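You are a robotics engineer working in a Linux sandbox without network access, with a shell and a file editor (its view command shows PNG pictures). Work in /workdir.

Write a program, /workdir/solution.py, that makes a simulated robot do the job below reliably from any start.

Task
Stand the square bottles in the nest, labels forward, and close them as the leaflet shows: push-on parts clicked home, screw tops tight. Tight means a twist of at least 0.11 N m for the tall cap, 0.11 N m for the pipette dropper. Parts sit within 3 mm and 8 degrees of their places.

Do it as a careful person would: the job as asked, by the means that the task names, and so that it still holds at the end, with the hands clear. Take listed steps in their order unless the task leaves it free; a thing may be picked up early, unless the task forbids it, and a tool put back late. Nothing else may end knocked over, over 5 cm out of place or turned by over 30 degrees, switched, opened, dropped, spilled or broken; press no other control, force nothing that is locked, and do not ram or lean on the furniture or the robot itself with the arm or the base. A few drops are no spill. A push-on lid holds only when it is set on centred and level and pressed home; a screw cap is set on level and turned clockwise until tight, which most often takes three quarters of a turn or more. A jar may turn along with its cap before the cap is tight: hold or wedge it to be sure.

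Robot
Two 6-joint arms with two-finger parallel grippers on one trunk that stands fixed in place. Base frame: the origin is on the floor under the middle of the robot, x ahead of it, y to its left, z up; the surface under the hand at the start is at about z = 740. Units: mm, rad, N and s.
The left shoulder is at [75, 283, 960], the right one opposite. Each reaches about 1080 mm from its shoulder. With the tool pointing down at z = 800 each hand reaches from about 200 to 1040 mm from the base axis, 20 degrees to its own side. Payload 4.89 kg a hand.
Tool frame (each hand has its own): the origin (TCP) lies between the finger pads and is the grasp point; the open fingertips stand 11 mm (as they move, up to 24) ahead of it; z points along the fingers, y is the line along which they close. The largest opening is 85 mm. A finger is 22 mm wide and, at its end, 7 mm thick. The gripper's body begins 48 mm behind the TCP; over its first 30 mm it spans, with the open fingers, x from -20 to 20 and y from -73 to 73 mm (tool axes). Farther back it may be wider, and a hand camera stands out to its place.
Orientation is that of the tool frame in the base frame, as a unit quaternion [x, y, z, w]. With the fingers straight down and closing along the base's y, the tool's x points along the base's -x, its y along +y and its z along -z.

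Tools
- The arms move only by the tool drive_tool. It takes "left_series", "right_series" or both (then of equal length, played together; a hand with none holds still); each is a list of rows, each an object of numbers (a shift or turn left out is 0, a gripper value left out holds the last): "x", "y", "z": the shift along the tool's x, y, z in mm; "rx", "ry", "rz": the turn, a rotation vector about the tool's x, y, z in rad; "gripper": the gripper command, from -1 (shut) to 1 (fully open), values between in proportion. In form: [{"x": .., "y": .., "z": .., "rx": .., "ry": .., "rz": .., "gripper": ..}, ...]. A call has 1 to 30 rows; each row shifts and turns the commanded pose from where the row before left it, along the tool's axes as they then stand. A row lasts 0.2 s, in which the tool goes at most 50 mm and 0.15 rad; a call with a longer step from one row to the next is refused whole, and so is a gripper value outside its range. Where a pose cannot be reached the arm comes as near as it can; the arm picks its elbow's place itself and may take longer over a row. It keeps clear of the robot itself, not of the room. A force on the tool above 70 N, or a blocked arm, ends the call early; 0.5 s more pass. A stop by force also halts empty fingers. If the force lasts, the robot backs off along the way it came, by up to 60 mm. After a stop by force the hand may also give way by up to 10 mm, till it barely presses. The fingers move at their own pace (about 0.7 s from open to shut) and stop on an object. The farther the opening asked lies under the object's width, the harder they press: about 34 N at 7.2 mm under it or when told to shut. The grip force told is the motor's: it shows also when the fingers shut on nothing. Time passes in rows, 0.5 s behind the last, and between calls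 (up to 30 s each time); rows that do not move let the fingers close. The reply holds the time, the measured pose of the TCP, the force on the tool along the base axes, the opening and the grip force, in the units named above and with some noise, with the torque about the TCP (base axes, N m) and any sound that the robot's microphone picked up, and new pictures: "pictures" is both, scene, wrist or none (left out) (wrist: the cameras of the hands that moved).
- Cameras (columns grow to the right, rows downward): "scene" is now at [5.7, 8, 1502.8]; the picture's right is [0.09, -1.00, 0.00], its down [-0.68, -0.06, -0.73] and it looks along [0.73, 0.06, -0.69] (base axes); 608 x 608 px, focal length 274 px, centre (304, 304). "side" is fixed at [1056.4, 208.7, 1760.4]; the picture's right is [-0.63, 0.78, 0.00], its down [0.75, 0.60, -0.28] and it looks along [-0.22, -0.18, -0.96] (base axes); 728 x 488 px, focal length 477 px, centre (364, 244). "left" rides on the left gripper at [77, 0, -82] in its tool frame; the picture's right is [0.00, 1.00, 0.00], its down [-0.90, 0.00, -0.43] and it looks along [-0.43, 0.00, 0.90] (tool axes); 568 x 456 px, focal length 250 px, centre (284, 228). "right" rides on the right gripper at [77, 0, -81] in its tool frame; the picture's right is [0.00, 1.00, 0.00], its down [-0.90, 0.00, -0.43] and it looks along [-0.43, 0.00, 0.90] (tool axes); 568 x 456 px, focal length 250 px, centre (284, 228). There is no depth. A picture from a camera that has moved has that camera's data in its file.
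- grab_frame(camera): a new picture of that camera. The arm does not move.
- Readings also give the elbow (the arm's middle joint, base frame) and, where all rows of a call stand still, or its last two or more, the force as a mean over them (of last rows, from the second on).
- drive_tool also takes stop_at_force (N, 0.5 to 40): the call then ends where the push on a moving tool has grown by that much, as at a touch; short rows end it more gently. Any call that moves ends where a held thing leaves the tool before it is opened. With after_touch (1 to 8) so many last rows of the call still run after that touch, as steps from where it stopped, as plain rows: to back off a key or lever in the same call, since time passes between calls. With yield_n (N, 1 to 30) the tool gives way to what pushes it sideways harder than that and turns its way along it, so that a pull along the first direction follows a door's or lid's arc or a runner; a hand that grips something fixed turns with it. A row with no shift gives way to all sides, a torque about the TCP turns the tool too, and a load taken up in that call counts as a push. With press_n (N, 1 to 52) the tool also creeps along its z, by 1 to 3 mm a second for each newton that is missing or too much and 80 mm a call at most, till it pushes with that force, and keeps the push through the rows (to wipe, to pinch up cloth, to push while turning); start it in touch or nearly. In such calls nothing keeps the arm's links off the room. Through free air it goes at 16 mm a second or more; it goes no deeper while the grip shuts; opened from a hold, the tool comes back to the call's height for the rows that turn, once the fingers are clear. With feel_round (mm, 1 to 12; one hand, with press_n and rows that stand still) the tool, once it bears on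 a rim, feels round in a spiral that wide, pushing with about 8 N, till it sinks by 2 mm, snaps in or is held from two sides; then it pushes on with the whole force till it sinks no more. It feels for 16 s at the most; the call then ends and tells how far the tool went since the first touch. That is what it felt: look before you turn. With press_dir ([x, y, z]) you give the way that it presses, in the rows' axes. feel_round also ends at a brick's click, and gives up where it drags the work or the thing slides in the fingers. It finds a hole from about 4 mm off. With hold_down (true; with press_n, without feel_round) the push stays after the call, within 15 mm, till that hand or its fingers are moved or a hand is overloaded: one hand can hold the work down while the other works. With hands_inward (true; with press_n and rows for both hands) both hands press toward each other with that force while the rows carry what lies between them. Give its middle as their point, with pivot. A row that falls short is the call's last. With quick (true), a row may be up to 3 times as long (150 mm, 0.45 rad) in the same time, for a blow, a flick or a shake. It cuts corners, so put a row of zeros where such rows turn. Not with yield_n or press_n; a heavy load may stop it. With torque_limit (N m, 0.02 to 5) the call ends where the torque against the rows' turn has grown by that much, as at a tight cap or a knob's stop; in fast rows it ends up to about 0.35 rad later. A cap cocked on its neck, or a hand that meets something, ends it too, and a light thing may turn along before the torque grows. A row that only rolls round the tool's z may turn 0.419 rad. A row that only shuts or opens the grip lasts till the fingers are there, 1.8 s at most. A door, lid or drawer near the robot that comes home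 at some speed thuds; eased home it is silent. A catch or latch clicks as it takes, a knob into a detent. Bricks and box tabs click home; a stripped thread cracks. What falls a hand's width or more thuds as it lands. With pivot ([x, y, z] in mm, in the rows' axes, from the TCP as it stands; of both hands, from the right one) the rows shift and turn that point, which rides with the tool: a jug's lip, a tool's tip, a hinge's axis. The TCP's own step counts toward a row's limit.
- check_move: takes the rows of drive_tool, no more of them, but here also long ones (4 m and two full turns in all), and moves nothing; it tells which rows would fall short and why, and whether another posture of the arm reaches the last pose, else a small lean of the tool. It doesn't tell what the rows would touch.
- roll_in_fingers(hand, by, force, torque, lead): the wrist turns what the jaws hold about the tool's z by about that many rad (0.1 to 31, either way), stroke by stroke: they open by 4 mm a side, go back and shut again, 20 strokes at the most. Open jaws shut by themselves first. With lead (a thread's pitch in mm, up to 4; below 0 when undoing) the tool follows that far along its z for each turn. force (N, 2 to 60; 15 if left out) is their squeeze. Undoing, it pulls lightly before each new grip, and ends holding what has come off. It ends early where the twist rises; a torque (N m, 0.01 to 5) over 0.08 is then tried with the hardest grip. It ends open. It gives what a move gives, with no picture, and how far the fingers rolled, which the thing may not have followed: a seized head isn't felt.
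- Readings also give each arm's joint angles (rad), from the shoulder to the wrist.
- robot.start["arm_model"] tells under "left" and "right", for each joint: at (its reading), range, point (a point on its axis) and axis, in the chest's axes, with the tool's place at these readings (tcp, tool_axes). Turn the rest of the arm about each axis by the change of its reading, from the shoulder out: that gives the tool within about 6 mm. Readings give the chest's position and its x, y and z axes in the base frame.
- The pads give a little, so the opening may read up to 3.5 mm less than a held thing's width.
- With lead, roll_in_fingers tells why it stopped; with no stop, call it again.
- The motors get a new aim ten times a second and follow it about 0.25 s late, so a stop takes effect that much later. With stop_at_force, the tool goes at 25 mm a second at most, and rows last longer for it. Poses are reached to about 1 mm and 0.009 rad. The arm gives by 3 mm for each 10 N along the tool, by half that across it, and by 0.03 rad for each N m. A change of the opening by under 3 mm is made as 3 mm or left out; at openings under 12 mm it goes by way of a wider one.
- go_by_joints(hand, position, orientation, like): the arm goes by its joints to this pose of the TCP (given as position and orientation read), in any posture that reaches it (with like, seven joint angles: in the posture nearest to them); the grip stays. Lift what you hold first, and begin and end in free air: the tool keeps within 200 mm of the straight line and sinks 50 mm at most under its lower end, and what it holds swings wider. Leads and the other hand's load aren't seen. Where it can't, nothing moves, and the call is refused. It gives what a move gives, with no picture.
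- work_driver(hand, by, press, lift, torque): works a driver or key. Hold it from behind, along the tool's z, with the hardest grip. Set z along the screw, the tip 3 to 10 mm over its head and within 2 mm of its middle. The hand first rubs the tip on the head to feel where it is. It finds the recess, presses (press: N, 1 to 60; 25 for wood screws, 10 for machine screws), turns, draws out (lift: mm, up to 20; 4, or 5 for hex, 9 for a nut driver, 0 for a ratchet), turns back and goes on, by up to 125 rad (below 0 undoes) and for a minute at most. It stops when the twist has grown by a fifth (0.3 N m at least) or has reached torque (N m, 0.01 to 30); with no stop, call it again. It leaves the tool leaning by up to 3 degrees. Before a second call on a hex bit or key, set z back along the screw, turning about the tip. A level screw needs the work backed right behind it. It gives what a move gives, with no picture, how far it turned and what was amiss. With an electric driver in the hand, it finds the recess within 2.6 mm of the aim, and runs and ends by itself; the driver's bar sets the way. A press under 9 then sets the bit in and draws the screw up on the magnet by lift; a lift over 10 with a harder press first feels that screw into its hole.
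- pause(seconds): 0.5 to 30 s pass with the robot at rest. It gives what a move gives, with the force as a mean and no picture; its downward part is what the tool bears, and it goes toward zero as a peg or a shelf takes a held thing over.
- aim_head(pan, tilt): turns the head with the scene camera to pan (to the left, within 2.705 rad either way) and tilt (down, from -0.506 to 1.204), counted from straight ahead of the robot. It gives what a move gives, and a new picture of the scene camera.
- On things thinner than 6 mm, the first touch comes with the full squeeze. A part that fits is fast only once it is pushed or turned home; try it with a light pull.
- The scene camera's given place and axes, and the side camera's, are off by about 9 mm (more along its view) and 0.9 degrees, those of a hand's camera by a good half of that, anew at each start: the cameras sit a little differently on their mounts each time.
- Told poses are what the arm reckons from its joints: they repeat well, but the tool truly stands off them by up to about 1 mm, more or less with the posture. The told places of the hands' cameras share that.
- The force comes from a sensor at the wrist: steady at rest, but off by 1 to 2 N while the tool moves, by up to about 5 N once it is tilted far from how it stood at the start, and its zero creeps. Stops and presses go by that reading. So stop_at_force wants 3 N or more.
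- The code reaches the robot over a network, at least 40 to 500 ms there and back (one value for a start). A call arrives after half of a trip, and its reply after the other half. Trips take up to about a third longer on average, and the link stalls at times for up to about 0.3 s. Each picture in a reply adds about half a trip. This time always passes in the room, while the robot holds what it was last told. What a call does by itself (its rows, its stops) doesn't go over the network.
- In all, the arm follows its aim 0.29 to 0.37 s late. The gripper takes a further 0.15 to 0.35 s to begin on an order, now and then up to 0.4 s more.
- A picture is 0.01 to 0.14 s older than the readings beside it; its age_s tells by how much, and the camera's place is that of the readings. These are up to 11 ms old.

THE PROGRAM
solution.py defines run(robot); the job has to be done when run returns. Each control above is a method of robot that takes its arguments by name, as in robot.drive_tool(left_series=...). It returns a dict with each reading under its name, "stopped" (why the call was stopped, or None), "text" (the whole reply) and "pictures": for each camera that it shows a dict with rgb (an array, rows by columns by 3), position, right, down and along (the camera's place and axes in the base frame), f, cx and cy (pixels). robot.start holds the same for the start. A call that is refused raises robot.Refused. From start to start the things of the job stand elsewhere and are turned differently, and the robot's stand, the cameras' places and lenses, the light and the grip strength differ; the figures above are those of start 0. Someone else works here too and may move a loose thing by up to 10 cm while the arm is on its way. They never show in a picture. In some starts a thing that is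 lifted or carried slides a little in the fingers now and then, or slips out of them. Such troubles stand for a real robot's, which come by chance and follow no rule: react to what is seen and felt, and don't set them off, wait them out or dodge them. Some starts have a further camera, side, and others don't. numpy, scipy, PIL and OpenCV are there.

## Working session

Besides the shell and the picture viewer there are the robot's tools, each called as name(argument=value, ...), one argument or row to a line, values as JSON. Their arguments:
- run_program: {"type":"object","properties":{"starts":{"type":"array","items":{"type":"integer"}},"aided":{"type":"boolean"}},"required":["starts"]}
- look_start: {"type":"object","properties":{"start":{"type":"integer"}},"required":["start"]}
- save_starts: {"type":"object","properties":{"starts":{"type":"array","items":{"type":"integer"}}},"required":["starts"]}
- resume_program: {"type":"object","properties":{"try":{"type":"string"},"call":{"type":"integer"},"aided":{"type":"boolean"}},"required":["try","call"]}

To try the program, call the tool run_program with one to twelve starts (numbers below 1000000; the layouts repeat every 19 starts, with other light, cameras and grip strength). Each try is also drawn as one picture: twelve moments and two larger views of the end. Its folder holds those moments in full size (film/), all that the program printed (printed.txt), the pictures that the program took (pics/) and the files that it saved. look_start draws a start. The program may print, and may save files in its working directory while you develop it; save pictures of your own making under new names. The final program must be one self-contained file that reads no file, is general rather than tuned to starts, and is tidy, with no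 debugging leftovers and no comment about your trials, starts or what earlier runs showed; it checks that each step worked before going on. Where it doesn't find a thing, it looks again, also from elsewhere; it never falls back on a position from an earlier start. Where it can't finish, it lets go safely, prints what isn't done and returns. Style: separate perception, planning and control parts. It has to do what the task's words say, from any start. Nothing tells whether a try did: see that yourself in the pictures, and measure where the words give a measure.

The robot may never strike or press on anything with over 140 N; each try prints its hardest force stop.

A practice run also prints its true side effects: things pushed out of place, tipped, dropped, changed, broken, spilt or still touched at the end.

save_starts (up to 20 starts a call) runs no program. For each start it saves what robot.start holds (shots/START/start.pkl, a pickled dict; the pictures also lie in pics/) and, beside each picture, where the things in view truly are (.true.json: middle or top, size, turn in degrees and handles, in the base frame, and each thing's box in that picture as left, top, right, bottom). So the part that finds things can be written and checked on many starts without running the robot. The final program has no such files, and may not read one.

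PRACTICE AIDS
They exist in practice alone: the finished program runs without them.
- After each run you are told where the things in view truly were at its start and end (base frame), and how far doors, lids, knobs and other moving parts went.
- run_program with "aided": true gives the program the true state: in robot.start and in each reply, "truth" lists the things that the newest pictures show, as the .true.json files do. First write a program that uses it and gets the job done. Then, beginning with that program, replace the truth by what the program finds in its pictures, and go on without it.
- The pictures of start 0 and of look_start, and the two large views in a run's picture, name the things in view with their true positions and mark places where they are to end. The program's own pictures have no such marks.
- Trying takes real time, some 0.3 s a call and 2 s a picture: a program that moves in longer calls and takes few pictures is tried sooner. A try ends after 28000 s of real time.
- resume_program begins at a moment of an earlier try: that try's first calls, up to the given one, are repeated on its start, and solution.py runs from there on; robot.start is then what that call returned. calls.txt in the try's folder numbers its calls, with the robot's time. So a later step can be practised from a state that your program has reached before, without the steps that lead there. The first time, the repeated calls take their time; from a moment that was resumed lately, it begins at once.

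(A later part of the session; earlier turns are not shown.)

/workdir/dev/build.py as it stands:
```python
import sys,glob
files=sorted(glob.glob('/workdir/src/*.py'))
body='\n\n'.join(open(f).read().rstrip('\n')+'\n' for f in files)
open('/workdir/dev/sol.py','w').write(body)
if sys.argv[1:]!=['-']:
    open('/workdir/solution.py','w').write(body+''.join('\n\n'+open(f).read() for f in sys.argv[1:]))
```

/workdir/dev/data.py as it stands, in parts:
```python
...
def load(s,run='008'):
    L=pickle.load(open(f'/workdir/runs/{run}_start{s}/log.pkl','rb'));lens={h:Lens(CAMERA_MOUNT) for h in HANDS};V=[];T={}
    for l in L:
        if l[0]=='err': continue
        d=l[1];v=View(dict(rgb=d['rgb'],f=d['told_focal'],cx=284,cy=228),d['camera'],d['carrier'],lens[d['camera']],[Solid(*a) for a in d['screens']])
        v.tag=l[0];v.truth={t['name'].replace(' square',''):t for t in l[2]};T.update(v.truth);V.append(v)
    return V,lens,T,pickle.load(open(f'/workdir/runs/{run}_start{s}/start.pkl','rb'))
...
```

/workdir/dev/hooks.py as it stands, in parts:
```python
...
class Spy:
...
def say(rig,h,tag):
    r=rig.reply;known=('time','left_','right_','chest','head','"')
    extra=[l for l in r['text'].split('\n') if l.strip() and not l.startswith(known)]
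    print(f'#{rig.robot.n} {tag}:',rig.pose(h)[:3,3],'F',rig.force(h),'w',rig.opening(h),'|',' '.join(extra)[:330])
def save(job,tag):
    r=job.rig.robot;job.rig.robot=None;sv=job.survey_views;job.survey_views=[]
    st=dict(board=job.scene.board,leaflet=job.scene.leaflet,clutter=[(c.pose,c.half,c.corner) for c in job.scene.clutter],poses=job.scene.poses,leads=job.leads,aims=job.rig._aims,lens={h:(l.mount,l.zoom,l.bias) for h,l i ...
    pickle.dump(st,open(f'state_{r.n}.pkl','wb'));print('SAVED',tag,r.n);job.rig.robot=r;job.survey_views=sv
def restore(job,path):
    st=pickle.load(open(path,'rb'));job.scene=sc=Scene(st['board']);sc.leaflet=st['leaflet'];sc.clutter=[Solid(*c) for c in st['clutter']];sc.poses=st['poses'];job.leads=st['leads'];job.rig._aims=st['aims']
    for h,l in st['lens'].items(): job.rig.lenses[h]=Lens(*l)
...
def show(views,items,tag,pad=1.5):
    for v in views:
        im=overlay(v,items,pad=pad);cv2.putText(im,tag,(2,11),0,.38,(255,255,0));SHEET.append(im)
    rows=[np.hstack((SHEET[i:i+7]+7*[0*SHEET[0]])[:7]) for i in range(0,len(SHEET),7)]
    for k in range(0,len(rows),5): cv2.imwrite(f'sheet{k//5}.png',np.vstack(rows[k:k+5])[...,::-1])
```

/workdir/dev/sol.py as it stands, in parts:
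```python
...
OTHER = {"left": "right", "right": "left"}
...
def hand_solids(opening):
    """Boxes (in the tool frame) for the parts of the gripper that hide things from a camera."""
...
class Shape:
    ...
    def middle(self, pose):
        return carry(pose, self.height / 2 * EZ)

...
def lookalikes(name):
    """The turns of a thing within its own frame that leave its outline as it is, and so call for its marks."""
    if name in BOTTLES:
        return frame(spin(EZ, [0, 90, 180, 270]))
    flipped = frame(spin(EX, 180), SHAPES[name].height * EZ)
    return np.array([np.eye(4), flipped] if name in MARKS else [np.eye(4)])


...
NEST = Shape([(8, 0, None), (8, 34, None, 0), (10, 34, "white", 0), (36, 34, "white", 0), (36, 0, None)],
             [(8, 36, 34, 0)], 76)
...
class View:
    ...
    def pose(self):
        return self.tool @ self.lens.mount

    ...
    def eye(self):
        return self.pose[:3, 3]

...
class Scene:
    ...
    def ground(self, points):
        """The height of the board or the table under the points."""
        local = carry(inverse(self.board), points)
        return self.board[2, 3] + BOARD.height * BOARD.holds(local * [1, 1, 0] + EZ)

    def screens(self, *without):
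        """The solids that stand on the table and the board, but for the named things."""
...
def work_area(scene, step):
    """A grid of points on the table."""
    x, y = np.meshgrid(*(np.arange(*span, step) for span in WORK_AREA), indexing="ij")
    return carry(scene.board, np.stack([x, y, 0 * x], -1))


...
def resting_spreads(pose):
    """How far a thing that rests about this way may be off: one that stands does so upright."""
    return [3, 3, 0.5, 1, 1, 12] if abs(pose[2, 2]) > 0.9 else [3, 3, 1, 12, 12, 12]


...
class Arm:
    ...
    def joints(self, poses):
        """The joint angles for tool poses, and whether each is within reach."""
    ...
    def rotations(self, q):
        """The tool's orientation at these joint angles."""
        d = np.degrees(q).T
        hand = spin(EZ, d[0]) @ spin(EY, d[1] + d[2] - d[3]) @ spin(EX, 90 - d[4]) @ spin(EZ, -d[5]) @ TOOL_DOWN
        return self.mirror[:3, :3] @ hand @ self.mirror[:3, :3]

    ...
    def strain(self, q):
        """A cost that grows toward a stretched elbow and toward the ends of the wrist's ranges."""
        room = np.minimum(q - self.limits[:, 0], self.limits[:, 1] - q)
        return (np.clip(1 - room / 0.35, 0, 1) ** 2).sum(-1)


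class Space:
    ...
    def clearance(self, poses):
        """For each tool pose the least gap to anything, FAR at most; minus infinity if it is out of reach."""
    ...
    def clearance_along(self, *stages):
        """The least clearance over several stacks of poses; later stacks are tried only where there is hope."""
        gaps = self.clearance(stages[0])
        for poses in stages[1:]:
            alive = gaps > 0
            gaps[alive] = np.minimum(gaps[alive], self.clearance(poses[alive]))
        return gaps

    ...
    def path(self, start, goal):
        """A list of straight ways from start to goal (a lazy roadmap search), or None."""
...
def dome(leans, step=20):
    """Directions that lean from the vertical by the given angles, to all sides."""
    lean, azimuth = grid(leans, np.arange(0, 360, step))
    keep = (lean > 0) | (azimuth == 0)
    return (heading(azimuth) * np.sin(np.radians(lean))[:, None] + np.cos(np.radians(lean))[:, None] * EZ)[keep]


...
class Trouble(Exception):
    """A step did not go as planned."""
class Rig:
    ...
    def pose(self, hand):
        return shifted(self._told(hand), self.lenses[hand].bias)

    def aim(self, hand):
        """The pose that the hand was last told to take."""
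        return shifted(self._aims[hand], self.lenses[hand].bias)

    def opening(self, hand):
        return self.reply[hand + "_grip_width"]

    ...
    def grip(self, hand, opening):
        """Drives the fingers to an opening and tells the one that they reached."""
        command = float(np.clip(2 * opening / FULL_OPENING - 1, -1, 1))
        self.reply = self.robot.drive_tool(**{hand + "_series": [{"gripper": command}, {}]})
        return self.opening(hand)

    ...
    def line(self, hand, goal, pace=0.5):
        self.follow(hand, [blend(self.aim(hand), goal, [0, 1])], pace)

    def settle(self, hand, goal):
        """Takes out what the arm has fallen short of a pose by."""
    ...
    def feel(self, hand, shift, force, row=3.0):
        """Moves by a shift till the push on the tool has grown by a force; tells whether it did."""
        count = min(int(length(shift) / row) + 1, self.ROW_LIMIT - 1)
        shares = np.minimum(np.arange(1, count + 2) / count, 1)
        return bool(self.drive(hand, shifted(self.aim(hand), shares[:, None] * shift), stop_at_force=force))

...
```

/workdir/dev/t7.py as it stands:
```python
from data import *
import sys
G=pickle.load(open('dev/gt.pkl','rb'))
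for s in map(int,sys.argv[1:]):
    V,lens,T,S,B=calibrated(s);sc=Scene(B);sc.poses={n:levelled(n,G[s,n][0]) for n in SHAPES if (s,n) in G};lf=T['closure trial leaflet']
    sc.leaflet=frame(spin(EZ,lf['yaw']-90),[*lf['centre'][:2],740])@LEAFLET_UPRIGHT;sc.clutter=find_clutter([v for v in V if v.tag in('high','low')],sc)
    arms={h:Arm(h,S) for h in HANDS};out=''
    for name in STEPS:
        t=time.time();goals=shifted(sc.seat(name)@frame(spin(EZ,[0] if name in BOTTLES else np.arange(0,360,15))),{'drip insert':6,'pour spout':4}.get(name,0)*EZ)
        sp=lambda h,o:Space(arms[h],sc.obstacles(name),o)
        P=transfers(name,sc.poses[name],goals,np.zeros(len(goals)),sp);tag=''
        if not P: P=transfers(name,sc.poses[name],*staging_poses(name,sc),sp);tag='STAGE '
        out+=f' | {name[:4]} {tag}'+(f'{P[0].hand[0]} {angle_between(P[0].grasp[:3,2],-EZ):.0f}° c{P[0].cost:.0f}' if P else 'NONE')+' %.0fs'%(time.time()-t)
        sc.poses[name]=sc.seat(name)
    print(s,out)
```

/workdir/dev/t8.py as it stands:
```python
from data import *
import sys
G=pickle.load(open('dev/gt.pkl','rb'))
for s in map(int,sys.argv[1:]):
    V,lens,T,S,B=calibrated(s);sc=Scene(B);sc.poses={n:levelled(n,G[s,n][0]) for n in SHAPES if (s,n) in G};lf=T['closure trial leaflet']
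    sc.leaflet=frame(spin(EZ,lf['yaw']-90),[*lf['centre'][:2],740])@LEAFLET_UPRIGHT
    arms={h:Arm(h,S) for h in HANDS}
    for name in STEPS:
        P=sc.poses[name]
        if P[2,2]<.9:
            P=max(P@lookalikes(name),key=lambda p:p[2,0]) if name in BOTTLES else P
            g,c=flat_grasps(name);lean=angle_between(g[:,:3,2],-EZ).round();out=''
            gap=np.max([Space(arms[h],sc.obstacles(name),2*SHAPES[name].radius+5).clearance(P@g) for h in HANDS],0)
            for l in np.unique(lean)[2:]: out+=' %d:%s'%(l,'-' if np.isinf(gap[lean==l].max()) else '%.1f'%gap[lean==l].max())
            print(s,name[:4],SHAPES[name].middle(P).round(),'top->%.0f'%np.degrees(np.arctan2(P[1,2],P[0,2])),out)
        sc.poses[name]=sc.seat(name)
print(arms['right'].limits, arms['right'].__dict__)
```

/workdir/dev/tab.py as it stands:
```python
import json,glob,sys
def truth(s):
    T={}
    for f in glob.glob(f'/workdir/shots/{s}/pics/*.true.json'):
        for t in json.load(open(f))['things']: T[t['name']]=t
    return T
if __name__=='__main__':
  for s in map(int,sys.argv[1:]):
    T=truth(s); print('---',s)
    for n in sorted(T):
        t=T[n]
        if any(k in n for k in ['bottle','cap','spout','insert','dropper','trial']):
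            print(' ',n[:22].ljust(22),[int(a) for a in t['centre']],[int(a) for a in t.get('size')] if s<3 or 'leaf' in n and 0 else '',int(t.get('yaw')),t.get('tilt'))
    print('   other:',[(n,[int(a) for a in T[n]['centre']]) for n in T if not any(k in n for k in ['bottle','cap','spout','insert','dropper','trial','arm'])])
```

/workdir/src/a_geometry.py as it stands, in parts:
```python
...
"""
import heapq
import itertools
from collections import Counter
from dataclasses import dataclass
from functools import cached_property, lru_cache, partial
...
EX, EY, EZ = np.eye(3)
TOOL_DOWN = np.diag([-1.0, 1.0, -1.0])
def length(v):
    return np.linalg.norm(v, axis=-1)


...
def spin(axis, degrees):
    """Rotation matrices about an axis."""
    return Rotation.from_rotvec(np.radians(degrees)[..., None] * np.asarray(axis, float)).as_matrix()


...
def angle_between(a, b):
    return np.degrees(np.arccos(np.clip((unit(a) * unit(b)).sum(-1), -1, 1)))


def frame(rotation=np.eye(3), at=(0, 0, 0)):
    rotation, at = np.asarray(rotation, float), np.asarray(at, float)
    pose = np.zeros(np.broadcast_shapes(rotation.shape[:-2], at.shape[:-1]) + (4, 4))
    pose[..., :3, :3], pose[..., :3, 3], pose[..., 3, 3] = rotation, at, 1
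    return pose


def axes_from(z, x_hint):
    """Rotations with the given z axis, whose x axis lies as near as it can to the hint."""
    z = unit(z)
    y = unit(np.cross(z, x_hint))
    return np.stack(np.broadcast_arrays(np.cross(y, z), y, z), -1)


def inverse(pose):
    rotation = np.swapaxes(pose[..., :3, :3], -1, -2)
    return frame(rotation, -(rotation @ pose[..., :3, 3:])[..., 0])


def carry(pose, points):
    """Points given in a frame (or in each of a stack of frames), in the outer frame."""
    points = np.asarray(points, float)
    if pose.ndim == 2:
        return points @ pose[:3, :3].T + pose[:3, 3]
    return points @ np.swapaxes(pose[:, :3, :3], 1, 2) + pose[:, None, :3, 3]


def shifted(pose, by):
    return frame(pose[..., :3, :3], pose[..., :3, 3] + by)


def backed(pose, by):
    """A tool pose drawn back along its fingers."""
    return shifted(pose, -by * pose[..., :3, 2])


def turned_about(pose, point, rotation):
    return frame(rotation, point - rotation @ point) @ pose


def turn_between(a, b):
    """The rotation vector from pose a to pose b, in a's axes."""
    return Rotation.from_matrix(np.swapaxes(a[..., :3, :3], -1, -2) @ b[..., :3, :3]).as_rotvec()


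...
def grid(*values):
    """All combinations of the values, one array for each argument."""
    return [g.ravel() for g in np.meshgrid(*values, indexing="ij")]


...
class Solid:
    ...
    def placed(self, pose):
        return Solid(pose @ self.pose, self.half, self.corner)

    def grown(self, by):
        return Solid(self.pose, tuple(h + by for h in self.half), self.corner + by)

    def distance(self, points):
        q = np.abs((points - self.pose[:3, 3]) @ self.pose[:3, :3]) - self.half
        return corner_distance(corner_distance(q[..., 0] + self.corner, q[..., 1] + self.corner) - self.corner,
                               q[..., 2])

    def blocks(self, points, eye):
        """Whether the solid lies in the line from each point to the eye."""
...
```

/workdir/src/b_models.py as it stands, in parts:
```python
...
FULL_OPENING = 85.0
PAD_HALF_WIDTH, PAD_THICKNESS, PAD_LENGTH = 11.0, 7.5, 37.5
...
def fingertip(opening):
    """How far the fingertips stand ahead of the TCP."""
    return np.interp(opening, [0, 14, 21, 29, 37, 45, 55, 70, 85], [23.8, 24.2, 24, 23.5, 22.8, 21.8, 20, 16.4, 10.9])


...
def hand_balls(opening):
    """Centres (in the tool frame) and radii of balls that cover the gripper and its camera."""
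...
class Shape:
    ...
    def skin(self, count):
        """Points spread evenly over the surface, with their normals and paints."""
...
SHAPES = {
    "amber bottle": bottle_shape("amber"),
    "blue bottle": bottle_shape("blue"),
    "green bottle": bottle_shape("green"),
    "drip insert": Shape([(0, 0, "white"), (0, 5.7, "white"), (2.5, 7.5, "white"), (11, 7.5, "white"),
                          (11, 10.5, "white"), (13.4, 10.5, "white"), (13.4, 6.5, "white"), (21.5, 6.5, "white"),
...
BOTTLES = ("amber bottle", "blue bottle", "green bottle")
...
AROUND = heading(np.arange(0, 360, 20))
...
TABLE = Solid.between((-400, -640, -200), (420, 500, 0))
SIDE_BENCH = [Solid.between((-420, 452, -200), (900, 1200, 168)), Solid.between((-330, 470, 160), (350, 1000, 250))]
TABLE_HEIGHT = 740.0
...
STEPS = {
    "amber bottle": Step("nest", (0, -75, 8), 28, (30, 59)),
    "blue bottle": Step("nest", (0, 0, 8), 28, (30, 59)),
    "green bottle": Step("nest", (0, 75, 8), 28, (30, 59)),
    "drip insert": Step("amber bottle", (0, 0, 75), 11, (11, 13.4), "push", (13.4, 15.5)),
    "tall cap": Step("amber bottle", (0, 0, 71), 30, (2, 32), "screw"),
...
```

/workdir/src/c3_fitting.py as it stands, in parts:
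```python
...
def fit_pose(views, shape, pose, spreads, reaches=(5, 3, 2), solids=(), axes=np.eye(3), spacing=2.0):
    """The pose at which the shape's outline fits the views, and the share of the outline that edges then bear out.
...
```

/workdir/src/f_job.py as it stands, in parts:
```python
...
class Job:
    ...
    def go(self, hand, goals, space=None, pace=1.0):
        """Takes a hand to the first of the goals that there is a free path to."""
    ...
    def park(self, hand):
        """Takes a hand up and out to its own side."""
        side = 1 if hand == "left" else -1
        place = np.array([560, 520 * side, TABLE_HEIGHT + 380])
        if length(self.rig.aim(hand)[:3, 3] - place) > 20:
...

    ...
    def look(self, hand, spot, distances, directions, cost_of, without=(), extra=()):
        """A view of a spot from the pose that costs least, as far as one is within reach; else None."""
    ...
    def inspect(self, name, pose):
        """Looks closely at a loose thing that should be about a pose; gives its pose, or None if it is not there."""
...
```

```bash
cd /workdir && python3 - <<'EOF'
import sys;sys.path.insert(0,'dev')
from tab import truth
import collections
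R=collections.defaultdict(list)
for s in range(19):
    T=truth(s)
    if 'closure trial board' not in T: continue
    b=T['closure trial board']['centre']
    for n,t in T.items():
        if t['centre'][2]>890: R[n].append((int(t['centre'][0]-b[0]),int(t['centre'][1]-b[1]),tuple(map(int,t['size'])),int(t['yaw']),t.get('foot_top_z',[0,0])[1]))
for n in R: print(n,set(R[n]))
EOF
cat > src/d2_grasps.py <<'EOF'
# ======================================================================================================
# Planning: grasps and transfers
# ======================================================================================================

STAND_OFF = 45.0
GRASP = np.dtype([("pose", float, (4, 4)), ("width", float), ("opening", float), ("approach", float, 3),
                  ("cost", float)])


@dataclass
class Transfer:
    """A way to take a thing to a goal pose."""
    hand: str
    grasp: np.ndarray      # the tool's pose in the thing's frame
    width: float
    opening: float
    approach: np.ndarray   # where the tool comes from, in its own frame
    goal: np.ndarray
    cost: float


def levelled(name, pose):
    """A round thing's pose, turned about its own axis so that its x axis points up, or ahead if it stands."""
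    if name in BOTTLES:
        return pose
    return frame(axes_from(pose[:3, 2], EX if abs(pose[2, 2]) > 0.9 else EZ), pose[:3, 3])


def load_balls(name, grasp):
    """Small balls, in the tool frame, on a thing that is held."""
    points = carry(inverse(grasp), SHAPES[name].skin(50)[0])
    return points, np.full(len(points), 1.5)


def grasp_family(shape, rotations, width, band, cost):
    """Grasps at these orientations that put a stretch of the shape's axis between the pads; firmer ones cost less."""
    tip, span = fingertip(width), band[1] - band[0]
    i, side, across, depth = grid(range(len(rotations)), (0, 180), np.linspace(-8, 8, 7), [1.6, 3, 4.5, 6, 8, 11, 17])
    poses = (frame(rotations[i] @ spin(EZ, side), np.mean(band) * EZ)
             @ frame(at=np.stack([across, 0 * across, depth - tip], 1)))
    axis = carry(inverse(poses), np.linspace(*band, 15)[:, None] * EZ)
    margins = np.minimum(PAD_HALF_WIDTH - np.abs(axis[..., 0]), tip - axis[..., 2])
    hold = np.minimum(np.clip(margins / 6, 0, 1).mean(1) * max(span / 19, 1), 1)
    centres, radii = hand_balls(round(width))
    gaps = np.min([(s.distance(carry(poses, centres[radii > 5])) - radii[radii > 5]).min(1) for s in shape.solids], 0)
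    grasps = np.zeros(len(poses), GRASP)
    grasps["pose"], grasps["width"] = poses, width
    grasps["cost"] = cost + 40 * (1 - hold) + 80 * (1 - hold) ** 2 + 0.3 * np.abs(across)
    return grasps[(hold > 0.2) & (gaps > 0)]


@lru_cache(maxsize=None)
def basic_grasps(name):
    """A thing's grasps but for turns about its axis: across it, across its corners and from end to end."""
    shape, band = SHAPES[name], STEPS[name].band
    leaning = spin(EY, [0, 10, 20, 27, 35, 45, 55, 65, 78, 90, 102, 114, 126, 138, 150]) @ TOOL_DOWN
    families = [grasp_family(shape, leaning, 2 * shape.radius, band, 0)]
    if name in BOTTLES:
        families.append(grasp_family(shape, spin(EZ, 45) @ leaning[5:], 2.6 * shape.radius, band, 45))
    elif shape.height < FULL_OPENING - 15:
        families.append(grasp_family(shape, axes_from([-EX], EY), shape.height, 2 * [shape.height / 2], 20))
    return np.concatenate(families)


def varied(grasps, count):
    """The few cheapest grasps of each orientation."""
    grasps = grasps[np.argsort(grasps["cost"])]
    tally, keep = Counter(), []
    for rotation in grasps["pose"][:, :3, :3].round(2).reshape(-1, 9):
        tally[tuple(rotation)] += 1
        keep.append(tally[tuple(rotation)] <= count)
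    return grasps[keep]


def picks(name, pose, space_for):
    """The grasps by which one hand can take a thing, each with the opening and the way to come in with."""
    basic, standing = basic_grasps(name), abs(pose[2, 2]) > 0.9
    turns = range(0, 360, 90) if name in BOTTLES else range(0, 360, 15) if standing else range(-54, 55, 9)
    grasps = np.tile(varied(basic, 8) if standing else basic, (len(turns), 1))
    grasps["pose"] = frame(spin(EZ, turns))[:, None] @ grasps["pose"]
    upward = pose[2, :3] @ grasps["pose"][..., :3, :3]
    grasps["cost"] += 45 * np.abs(upward[..., 1])
    grasps = grasps[(upward[..., 2] < -0.25) & (np.abs(upward[..., 1]) < 0.55)]
    found = []
    for width in np.unique(grasps["width"]):
        family = grasps[grasps["width"] == width]
        for slack, penalty in ((4, 20), (8, 7), (15, 0)):
            space, tools = space_for(width + slack), pose @ family["pose"]
            gaps = space.clearance(tools)
            family, tools, gaps = family[gaps > 0.1], tools[gaps > 0.1], gaps[gaps > 0.1]
            chosen = family.copy()
            chosen["opening"] = width + slack
            chosen["cost"] += penalty + 8 * np.maximum(2.5 - gaps, 0) + 12 * space.arm.strain(space.arm.joints(tools)[0])
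            chosen = varied(chosen, 10)
            for swerve in (0, -25, 25, -55, 55):
                approach, tools = spin(EY, swerve) @ (-STAND_OFF * EZ), pose @ chosen["pose"]
                free = space.clearance_along(*(tools @ frame(at=k * approach) for k in (1, 0.6, 0.3, 0.12))) > 1
                chosen["approach"] = approach
                found.append(chosen[free])
                chosen = chosen[~free]
    return np.concatenate(found)


def transfers(name, pose, picks_by_hand, goals, goal_costs, space_for):
    """The ways in which either hand can take a thing to one of the goals, the best first."""
    found = []
    for hand, grasps in picks_by_hand.items():
        grasps = varied(grasps, max(2, 400 // len(goals)))[:40000 // len(goals)]
        if not len(grasps):
            continue
        i, j = grid(range(len(grasps)), range(len(goals)))
        arm, tools = space_for(hand, 0).arm, goals[j] @ grasps["pose"][i]
        q, within = arm.joints(tools)
        roll = np.abs(q - arm.joints(pose @ grasps["pose"])[0][i])[:, 5]
        costs = (grasps["cost"][i] + goal_costs[j] + 12 * arm.strain(q) + 1.5 * roll
                 + 0.3 * angle_between(tools[:, :3, 2], -EZ)
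                 + (0.02 if hand == "right" else -0.02) * (backed(tools, 250)[:, 1, 3] + pose[1, 3]))
        order = np.flatnonzero(within & (tools[:, 2, 2] < 0.05))
        order = order[np.argsort(costs[order])][:5000]
        for width in np.unique(grasps["width"]):
            k = order[grasps["width"][i[order]] == width]
            k = k[space_for(hand, width + 1).clearance(tools[k]) > 0.1]
            k = k[space_for(hand, width + 8).clearance_along(
                shifted(tools[k], 2 * EZ), backed(tools[k], STAND_OFF), shifted(tools[k], 90 * EZ)) > 0.5]
            found += [Transfer(hand, *grasps[i[n]].item()[:4], goals[j[n]], costs[n]) for n in k[:300]]
    return sorted(found, key=lambda transfer: transfer.cost)


def staging_poses(name, scene, space_for):
    """Poses on open ground from which a thing is easy to take (bottles standing, the rest lying), with costs."""
    shape, points = SHAPES[name], work_area(scene, 20).reshape(-1, 3)
    points[:, 2] = scene.ground(points)
    even = np.all([scene.ground(points + 42 * way) == points[:, 2] for way in AROUND], 0)
    room = np.min([solid.distance(points + 5 * EZ) for solid in scene.screens(name)], 0)
    local = carry(inverse(scene.board), points)
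    costs = (0.3 * np.clip(100 - room, 0, None) + 0.04 * np.abs(local[:, 0]) + 0.04 * np.abs(local[:, 1])
             + 0.1 * np.clip(length(points[:, :2]) - 820, 0, None) + np.where(even & (room > 45), 0, np.inf))
    if name in BOTTLES:
        postures, leans = frame(spin(EZ, np.arange(0, 360, 30))), (0,)
    else:
        postures, leans = frame(axes_from(AROUND, EZ), shape.radius * EZ - shape.waist * AROUND), (30, 50)
    poses, pose_costs = [], []
    while len(poses) < 10 and np.isfinite(costs.min()):
        poses.append(shifted(postures, points[costs.argmin()]))
        pose_costs.append(costs.min())
        costs[length(points - points[costs.argmin()]) < 85] = np.inf
    poses, pose_costs = np.concatenate(poses), np.repeat(pose_costs, len(postures))
    lean, swing = grid(leans, (-25, 0, 25))
    next_grasps = backed(frame(spin(EX, swing * (lean > 0)) @ spin(EY, lean) @ TOOL_DOWN, shape.waist * EZ), 45)
    ease = np.mean([np.any([space_for(hand, 45).clearance(poses @ grasp @ frame(spin(EZ, side))) > 6
                            for hand in HANDS for side in (0, 180)], 0) for grasp in next_grasps], 0)
    return poses[ease > 0.3], (pose_costs + 50 * (1 - ease))[ease > 0.3]
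EOF
sed -i 's/Solid.between((-330, 470, 160), (350, 1000, 250))/Solid.between((-330, 480, 160), (350, 1000, 230))/' src/b_models.py
python3 - <<'EOF'
p='/workdir/dev/t7.py';s=open(p).read()
i=s.index("        P=transfers(");j=s.index("        sc.poses[name]=sc.seat")
s=s[:i]+'''        K={h:picks(name,sc.poses[name],partial(sp,h)) for h in HANDS}
        P=transfers(name,sc.poses[name],{h:k[k['width']==2*SHAPES[name].radius] for h,k in K.items()},goals,np.zeros(len(goals)),sp)
        d=lambda P:f'{P[0].hand[0]} {angle_between(P[0].grasp[:3,2],-EZ):.0f}° w{P[0].width:.0f} c{P[0].cost:.0f}' if P else '-'
        if sc.poses[name][2,2]<.9 or not P: out+=f' | {name[:4]} {d(P)}'
        if not P or P[0].cost>40: out+=' S '+d(transfers(name,sc.poses[name],K,*staging_poses(name,sc,sp),sp))+' %.0fs'%(time.time()-t)
'''+s[j:]
open(p,'w').write(s)
EOF
export OMP_NUM_THREADS=1; python3 dev/build.py -; python3 dev/t7.py 0 1 3 5 6 9 10 13 14
```

```text
0  | drip - S r 126° w21 c85 2s | tall - S l 126° w29 c23 2s | pour - S l 90° w60 c57 3s | dust l 78° w15 c141 S l 90° w15 c28 4s | pipe l 55° w29 c37
1  | ambe - S - 0s | blue - S r 45° w37 c13 1s | drip r 55° w21 c14 | tall l 45° w29 c9 | pour l 45° w25 c17 | dust l 90° w15 c33 | pipe l 65° w29 c61 S l 126° w29 c31 3s
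3  | drip r 78° w21 c130 S r 90° w21 c47 2s | pour - S l 102° w25 c40 3s | dust l 78° w15 c101 S l 90° w19 c39 5s | pipe l 65° w29 c38
5  | ambe r 20° w37 c9 | blue - S r 78° w37 c69 0s | drip r 55° w21 c17 | pour l 55° w25 c16 | dust - S r 90° w19 c41 3s | pipe l 55° w29 c15
6  | drip r 55° w21 c12 | pour r 55° w25 c41 S r 90° w25 c4 5s | dust l 78° w15 c79 S l 102° w15 c45 2s | pipe - S l 102° w29 c30 5s
9  | blue - S r 45° w37 c12 1s | drip l 65° w21 c50 S r 90° w21 c8 6s | pour r 27° w25 c17 | dust - S r 90° w19 c33 3s | pipe l 45° w29 c17
10  | drip l 78° w21 c24 | pour r 20° w25 c18 | dust l 78° w15 c40 | pipe - S l 102° w29 c23 3s
13  | blue - S - 0s | drip r 65° w21 c50 S l 102° w21 c16 4s | pour - S l 90° w60 c32 2s | dust l 78° w15 c51 S l 90° w15 c23 5s | pipe l 65° w29 c36
14  | ambe - S r 55° w37 c17 1s | drip - S r 90° w26 c39 1s | pour - S l 102° w25 c179 1s | dust - S l 90° w15 c39 2s | pipe l 55° w29 c55 S l 78° w29 c53 1sTraceback (most recent call last):
  File "<stdin>", line 10, in <module>
KeyError: 'size'
```

```bash
cd /workdir && export OMP_NUM_THREADS=1; python3 dev/t8.py 13 | sed 's/  */ /g' | head -1; python3 - <<'EOF'
import sys;sys.path.insert(0,'dev')
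from tab import truth
import collections
R=collections.defaultdict(list)
for s in range(19):
    T=truth(s)
    if 'closure trial board' not in T: continue
    b=T['closure trial board']['centre']
    for n,t in T.items():
        if t['centre'][2]>890 and 'size' in t: R[n].append((int(t['centre'][0]-b[0]),int(t['centre'][1]-b[1]),tuple(map(int,t['size'])),int(t['yaw']),t.get('foot_top_z',[0,0])[1]))
for n in R: print(n,set(R[n]))
import pickle
S=pickle.load(open('shots/13/start.pkl','rb'));print(S['arm_model']['right']['range'])
EOF
```

```text
marker pen {(-220, 570, (135, 20, 18), -170, 918.0)}
stapler {(20, 570, (150, 38, 32), -100, 932.0)}
ink pad {(-260, 760, (110, 80, 14), -90, 914.0)}
tape dispenser {(230, 560, (150, 58, 72), -90, 972.0)}
PACKED stamp {(-140, 790, (60, 32, 70), -90, 970.0)}
[[-2.96706, 2.96706], [-1.65806, 1.95477], [0.0, 0.0], [0.03491, 2.86234], [-1.15192, 4.76475], [-2.96706, 2.96706], [-3.05433, 3.05433]]Traceback (most recent call last):
  File "/workdir/dev/t8.py", line 12, in <module>
    g,c=flat_grasps(name);lean=angle_between(g[:,:3,2],-EZ).round();out=''
        ^^^^^^^^^^^
NameError: name 'flat_grasps' is not defined
```

```bash
cd /workdir && export OMP_NUM_THREADS=1; sed -i "s/g,c=flat_grasps(name);/g=basic_grasps(name);g=g[g['width']==2*SHAPES[name].radius]['pose'];/; /^print(arms/d" dev/t8.py; python3 dev/t8.py 13 | sed 's/  */ /g' | head -1
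```

```text
13 blue [963. -76. 759.] top->25 20:- 27:- 35:- 45:- 55:- 65:- 78:- 90:- 102:-5.9 114:14.6 126:13.8 138:-9.4 150:-25.5
```

```bash
cd /workdir && python3 - <<'EOF'
p='src/d2_grasps.py';s=open(p).read()
s=s.replace('''def staging_poses(name, scene, space_for):
    """Poses on open ground from which a thing is easy to take (bottles standing, the rest lying), with costs."""''','''def staging_poses(name, standing, scene, space_for):
    """Standing or lying poses on open ground from which a thing is easy to take, with their costs."""''')
s=s.replace('''    if name in BOTTLES:
        postures, leans''','''    if standing:
        postures, leans''')
s=s.replace('''    cost: float

''','''    cost: float
    final: bool = False

''',1)
s+='''

def plan_transfers(name, pose, scene, space_for, may_seat, detour_cost):
    """Transfers of a loose thing, the best first: into its seat, or else to where it can be taken better."""
    shape, step, found = SHAPES[name], STEPS[name], []
    by_hand = {hand: picks(name, pose, partial(space_for, hand)) for hand in HANDS}
    if may_seat:
        turn, short = grid([0] if name in BOTTLES else range(0, 360, 15), (0, 3, 6) if step.ledge else [0])
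        across = {hand: grasps[grasps["width"] == 2 * shape.radius] for hand, grasps in by_hand.items()}
        seats = scene.seat(name) @ frame(spin(EZ, turn), short[:, None] * EZ)
        found += [replace(plan, final=True) for plan in transfers(name, pose, across, seats, 2 * short, space_for)]
    ways = [(True, detour_cost), (False, detour_cost + 60)] if name in BOTTLES else [(False, detour_cost)]
    for standing, extra in ways:
        if min([plan.cost for plan in found], default=np.inf) > extra:
            goals, costs = staging_poses(name, standing, scene, space_for)
            if name in BOTTLES and not standing:
                goals = goals @ inverse(max(lookalikes(name), key=lambda turn: (pose @ turn)[2, 0]))
            if len(goals):
                found += transfers(name, pose, by_hand, goals, costs + extra, space_for)
    return sorted(found, key=lambda plan: plan.cost)
'''
open(p,'w').write(s)
EOF
sed -i 's/^from dataclasses import dataclass$/from dataclasses import dataclass, replace/; s/^import heapq/import copy\nimport heapq/' src/a_geometry.py
cat >> src/c3_fitting.py <<'EOF'


def anchored(view, shape, pose, solids):
    """A copy of a view whose camera is shifted a little, so that a thing of known pose shows just where it should."""
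    seen, _ = fit_pose([view], shape, pose, [1, 1, 0.1, 0.01, 0.01, 0.01], (3, 2), solids,
                       axes_from(shape.middle(pose) - view.eye, EX + 0.1 * EY))
    view = copy.copy(view)
    view.carrier = shifted(view.carrier, (pose - seen)[:3, 3])
    return view
EOF
cat >> src/f_job.py <<'EOF'

    def measure_held(self, name, hand, grasp, base=None):
        """Looks, with both hands' cameras, how a thing sits in the fingers; gives the grasp that this makes."""
        rig, shape = self.rig, SHAPES[name]
        tool = rig.pose(hand)
        pose, own = tool @ inverse(grasp), rig.view(hand)
        spot, points, directions = shape.middle(pose), carry(pose, shape.skin(40)[0]), dome([35, 50, 62, 74, 84])
        solids = self.scene.screens()
        cover = solids + [solid.placed(tool) for solid in hand_solids(rig.opening(hand))]
        covered = np.array([np.any([s.blocks(points, spot + 200 * d) for s in cover], 0).mean() for d in directions])

        def cost_of(_, toward):
            return 120 * covered[(toward @ directions.T).argmax(1)] - 70 * np.abs(toward @ tool[:3, 1]).clip(0, 0.75)

        other = self.look(OTHER[hand], spot, np.array([135, 175, 230]) + 0.6 * shape.height, directions[covered < 0.7],
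                          cost_of, extra=[solid.placed(pose) for solid in shape.solids])
        views = [view for view in (own, other) if view]
        if base:
            views = [anchored(view, *base, [s.placed(pose).grown(2) for s in shape.solids]) for view in views]
        waist = carry(pose, shape.waist * EZ)
        fits = [fit_pose(views, shape, turned_about(pose, waist, spin(tool[:3, 1], tilt)), [4, 1, 4, 3, 15, 3],
                         (7, 4, 2, 2), solids, tool[:3, :3]) for tilt in (0, -15, 15)]
        seen, support = max(fits, key=lambda fit: fit[1])
        trace("held", name, views, seen, support, pose)
        if name not in BOTTLES:
            seen = frame(axes_from(seen[:3, 2], pose[:3, 0]), seen[:3, 3])
        return inverse(seen) @ tool

    # ---- handling ----

    def pick(self, name, plan, views):
        """Takes a loose thing and lifts it; gives the grasp."""
        rig, hand, shape, pose = self.rig, plan.hand, SHAPES[name], self.scene.poses[name]
        self.park(OTHER[hand])
        rig.grip(hand, plan.opening)
        self.go(hand, [pose @ plan.grasp @ frame(at=plan.approach)])
        view, solids = rig.view(hand), self.scene.screens(name)
        seen, _ = fit_pose(views + [view, view], shape, pose, resting_spreads(pose), (4, 2), solids)
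        support = fit_pose([view], shape, seen, 6 * [0.1], (2,), solids)[1]
        trace("pre", name, [view], seen, support, pose)
        if support < 0.25:
            raise Trouble("it is no longer where it was")
        if name not in BOTTLES:
            seen = frame(axes_from(seen[:3, 2], pose[:3, 0]), seen[:3, 3])
        waist = carry(pose, shape.waist * EZ)
        turn = spin(EZ, np.degrees(pose[2, :3] @ turn_between(pose, seen)))
        tool = shifted(turned_about(pose @ plan.grasp, waist, turn), (carry(seen, shape.waist * EZ) - waist) * [1, 1, 0])
        way_in = -tool[:3, :3] @ plan.approach
        rig.settle(hand, shifted(tool, -way_in))
        if rig.feel(hand, way_in, 6):
            if length((rig.pose(hand) - tool)[:3, 3]) > 4:
                raise Trouble("the fingers met something on the way in")
            rig.line(hand, shifted(rig.aim(hand), 0.7 * EZ))
        width = rig.grip(hand, 0)
        trace("shut", hand, (rig.pose(hand) - tool)[:3, 3])
        if not plan.width - 5 < width < plan.width + 2.5:
            raise Trouble("the fingers did not close on it")
        grasp = inverse(seen) @ rig.pose(hand)
        del self.scene.poses[name]
        rig.line(hand, shifted(rig.aim(hand), 6 * EZ - 0.2 * way_in))
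        return grasp

    def carry_to(self, name, hand, grasp, goal):
        space = self.space(hand, self.rig.opening(hand), load=load_balls(name, grasp))
        self.go(hand, [goal @ grasp], space, 0.75)

    def let_go(self, hand):
        self.rig.grip(hand, self.rig.opening(hand) + 9)
        self.rig.line(hand, backed(self.rig.aim(hand), STAND_OFF))

    def set_down(self, name, plan, grasp):
        """Puts a held thing down on open ground."""
        rig, hand, above = self.rig, plan.hand, shifted(plan.goal, 22 * EZ)
        self.carry_to(name, hand, grasp, above)
        if plan.goal[2, 2] > 0.9:
            grasp = self.measure_held(name, hand, grasp)
            self.carry_to(name, hand, grasp, above)
        rig.feel(hand, -18 * EZ, 4) or rig.feel(hand, -6 * EZ, 3, 0.8)
        trace("down", hand, (rig.pose(hand) @ inverse(grasp) - plan.goal)[:3, 3])
        self.scene.poses[name] = plan.goal
        self.let_go(hand)

    def hover(self, name, plan, grasp):
        rig, hand, step = self.rig, plan.hand, STEPS[name]
        seat = frame(plan.goal[:3, :3], self.scene.seat(name)[:3, 3])
        base = (NEST, self.scene.nest) if name in BOTTLES else (SHAPES[step.base], self.scene.poses[step.base])
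        self.carry_to(name, hand, grasp, shifted(seat, (step.entry + 16) * EZ))
        grasp = self.measure_held(name, hand, grasp, base)
        tool = shifted(seat, (step.entry + 6) * EZ) @ grasp
        rig.line(hand, tool)
        rig.settle(hand, tool)
        return grasp, seat

    def bring(self, name):
        for _ in range(3):
            pose, known, views = self.inspect(name, self.scene.poses[name])
            self.scene.poses[name] = pose
            trace("seen", name, views, pose, known, pose)
            plan = plan_transfers(name, pose, self.scene, partial(self.space, without=[name], alone=True), known, 35)[0]
            trace("plan", name, plan)
            grasp = self.pick(name, plan, views)
            if plan.final:
                return plan, *self.hover(name, plan, grasp)
            self.set_down(name, plan, grasp)
EOF
cat >> dev/hooks.py <<'EOF'
JOB=[];T0=time.time()
def trace(tag,*a):
    job=JOB[0];rig=job.rig
    if a and a[0] in HANDS: return say(rig,a[0],tag+' '+' '.join(map(str,a[1:])))
    if tag=='plan':
        p=a[1];return print(f'#{rig.robot.n} plan',p.hand,'final' if p.final else 'stage','lean %.0f'%angle_between(p.grasp[:3,2],-EZ),'waist',carry(inverse(p.grasp),SHAPES[a[0]].waist*EZ),'w %.0f/%.0f c%.0f'%(p.width,p.opening,p.cost),'goal',p.goal[:3,3].round(),'z',(p.goal@p.grasp)[:3,2])
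    if len(a)==5 and isinstance(a[1],list):
        name,views,P,sup,Q=a;sh=SHAPES[name];t=rig.robot.T.get(name);show(views[-2:],[(sh,P)],f'{rig.robot.n} {tag} {sup:.2f}')
        return print(f'#{rig.robot.n} {tag} {name[:5]} n{len(views)} s{sup:.2f} at',sh.middle(P).round(1),'d',(sh.middle(P)-sh.middle(Q)).round(1),'%.1f°'%angle_between(P[:3,2],Q[:3,2]),*(['err',(sh.middle(P)-t['centre']).round(1),t['tilt']] if t else []),'%.0fs'%(time.time()-T0))
    print(f'#{rig.robot.n}',tag,*a)
EOF
cat > dev/x1.py <<'EOF'
def rel(job,h,G,goal,tag):
    say(job.rig,h,tag+' '+str((job.rig.pose(h)@inverse(G)-goal)[:3,3]))
def check(job,name,goal):
    rig=job.rig;sh=SHAPES[name];V=[rig.view(h) for h in HANDS]
    fit,sup=max([fit_pose(V,sh,shifted(goal,z*EZ),[1,1,3,3,3,3],(4,3,2),job.scene.screens(name)) for z in(-4,0,4,8,12)],key=lambda f:f[1])
    trace('left',name,V,fit,sup,goal);job.scene.poses[name]=frame(np.eye(3),fit[:3,3]+(fit[:3,2]-EZ)*sh.height*.8)
EOF
cat > dev/x2.py <<'EOF'
def run(robot):
    job=Job(Spy(robot));JOB.append(job);rig=job.rig;restore(job,'/workdir/runs/009_start4/state_40.pkl');rig.robot.n=40
    for name in BOTTLES:
        p,G,goal=job.bring(name);h=p.hand
        rig.feel(h,-45*EZ,6);rel(job,h,G,goal,'in');job.let_go(h);check(job,name,goal);save(job,name)
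    name='drip insert';p,G,goal=job.bring(name);save(job,name);pickle.dump((p.hand,G,goal,p.goal),open('held.pkl','wb'))
EOF
python3 dev/build.py dev/hooks.py dev/x1.py dev/x2.py && python3 -c "import solution"; sed -n '39,42p' runs/009_start4/calls.txt
```

```text
39 113.2 s drive_tool
40 113.6 s grab_frame
41 134.2 s drive_tool
42 134.7 s grab_frame
```

resume_program(
  try="009_start4",
  call=40,
  aided=true,
)

```text
start 4: the program ran to its end; ended at 487 s after 124 calls; force stops 0; side effects: closure drip is still touched; closure leaflet is still touched; picture: runs/010_start4/film.png
truly, at the start (base frame, mm): amber square bottle middle [849.0, -263.0, 791.0], turned -112.0 degrees; blue square bottle middle [762.0, -230.0, 791.0], turned -156.0 degrees; green square bottle middle [644.0, -239.0, 791.0], turned 95.0 degrees; drip insert middle [892.0, 110.0, 750.0], turned -141.0 degrees; tall cap middle [853.0, 279.0, 764.0], turned 86.0 degrees; pour spout middle [784.0, 139.0, 761.0], turned -100.0 degrees; dust cap middle [697.0, 219.0, 755.0], turned -24.0 degrees; pipette dropper middle [580.0, 266.0, 762.0], turned -20.0 degrees; cheesecloth middle [670.0, -509.0, 768.0], its own corners [[686.0, -491.0, 749.0], [727.0, -401.0, 744.0], [694.0, -574.0, 770.0], [630.0, -658.0, 741.0]], 21% lying open; closure trial leaflet middle [443.0, -36.0, 873.0], turned 89.0 degrees; bottle nest middle [740.0, -10.0, 766.0], turned 90.0 degrees; closure trial board middle [720.0, -10.0, 770.0], turned 90.0 degrees; marker pen middle [500.0, 560.0, 909.0], turned -170.0 degrees
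truly, at the end (base frame, mm): amber square bottle middle [740.0, -85.0, 805.0], turned 91.0 degrees; blue square bottle middle [740.0, -10.0, 805.0], turned 90.0 degrees; green square bottle middle [740.0, 65.0, 805.0], turned 89.0 degrees; drip insert middle [741.0, -86.0, 867.0], turned -169.0 degrees; tall cap middle [853.0, 279.0, 764.0], turned 86.0 degrees; pour spout middle [784.0, 139.0, 761.0], turned -100.0 degrees; dust cap middle [697.0, 219.0, 755.0], turned -24.0 degrees; pipette dropper middle [580.0, 266.0, 762.0], turned -20.0 degrees; bottle nest middle [740.0, -10.0, 766.0], turned 90.0 degrees; closure trial board middle [720.0, -10.0, 770.0], turned 90.0 degrees; closure trial leaflet middle [443.0, -36.0, 873.0], turned 89.0 degrees; cheesecloth middle [670.0, -509.0, 768.0], its own corners [[686.0, -491.0, 749.0], [727.0, -401.0, 744.0], [694.0, -574.0, 770.0], [630.0, -658.0, 741.0]], 21% lying open
truly, parts that move: stapler arm turns from 0 (shut) to 9 (open) degrees: -0 at the start, -0 to -0 on the way, -0 at the end
mmanded pose now lies on the row's line, as far along as the tool got
#92 left blue  n2 s0.69 at [741.   -9.6 805.8] d [0.4 0.7 7.2] 0.5° err [1.  0.4 0.8] 0 225s
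SAVED blue bottle 92
#100 seen green n3 s1.00 at [ 644.1 -239.4  790.8] d [0. 0. 0.] 0.0° err [ 0.1 -0.4 -0.2] 0 247s
#100 plan right final lean 0 waist [ 0.    0.   29.09] w 37/52 c-3 goal [741.  65. 756.] z [ 0.  0. -1.]
#103 pre green n1 s0.80 at [ 644.  -239.2  790.7] d [-0.1  0.2 -0.1] 0.1° err [ 0.  -0.2 -0.3] 0 254s
#107 shut [-0.5   0.02  0.25]: [ 643.43 -239.25  807.4 ] F [-0.4 -0.1  0.6] w 36.7 | right joints allow a turn about the tool's z of: [2.967, -2.967]
#113 held green n2 s0.61 at [740.4  65.2 842.3] d [ 0.2  0.1 -0.5] 0.7° err [ 0.4  0.2 -0.7] 0 288s
#117 in [0.37 0.15 6.  ]: [740.33  64.75 821.7 ] F [ 0.1 -0.2  1.3] w 36.7 | right joints allow a turn about the tool's z of: [2.443, -3.491] stopped in row 13 (right hand): the force on the tool changed by as much as was asked; the commanded pose now lies on the row's line, as far along as the tool got
#121 left green n2 s0.72 at [740.8  64.8 805.2] d [0.2 0.2 6.7] 1.0° err [ 0.8 -0.2  0.2] 0 306s
SAVED green bottle 121
#127 seen drip  n2 s1.00 at [892.2 110.  750.9] d [0. 0. 0.] 0.0° err [0.2 0.  0.9] 90 324s
#127 plan left stage lean 90 waist [ 0.  0. 16.] w 21/36 c51 goal [ 621. -182.  758.] z [-0.  0. -1.]
#130 pre drip  n1 s0.81 at [892.2 109.9 750.9] d [ 0.  -0.1 -0.1] 0.5° err [ 0.2 -0.1  0.9] 90 336s
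#134 shut [-0.04 -0.54  0.58]: [891.27 108.65 767.5 ] F [ 0.2 -0.4  0. ] w 20.7 | left joints allow a turn about the tool's z of: [3.84, -2.094]
#138 down [-2.12  1.48  0.81]: [ 627.87 -189.05  775.5 ] F [-0.3  0.2  1.1] w 20.7 | left joints allow a turn about the tool's z of: [2.967, -2.967] stopped in row 5 (left hand): the force on the tool changed by as much as was asked; the commanded pose now lies on the row's line, as far along as the tool got
#145 seen drip  n2 s1.00 at [ 624.4 -187.6  758.6] d [0. 0. 0.] 0.0° err [ 0.4  0.4 -0.4] 70 379s
#145 plan right final lean 0 waist [-5.33  0.   16.  ] w 21/36 c-1 goal [740. -85. 838.] z [ 0.  0. -1.]
#149 pre drip  n1 s0.67 at [ 624.3 -187.6  758.8] d [-0.1  0.1  0.2] 1.0° err [ 0.3  0.4 -0.2] 70 393s
#154 shut [ 1.44 -2.11  1.8 ]: [ 634.93 -198.25  770.5 ] F [ 1.  -1.3  0.9] w 20.4 | right joints allow a turn about the tool's z of: [2.793, -3.316]
#161 held drip  n2 s0.64 at [740.6 -85.  878.4] d [-0.3  0.1  0.5] 1.9° err [-0.4  1.  -0.6] 1 426s
SAVED drip insert 164
```

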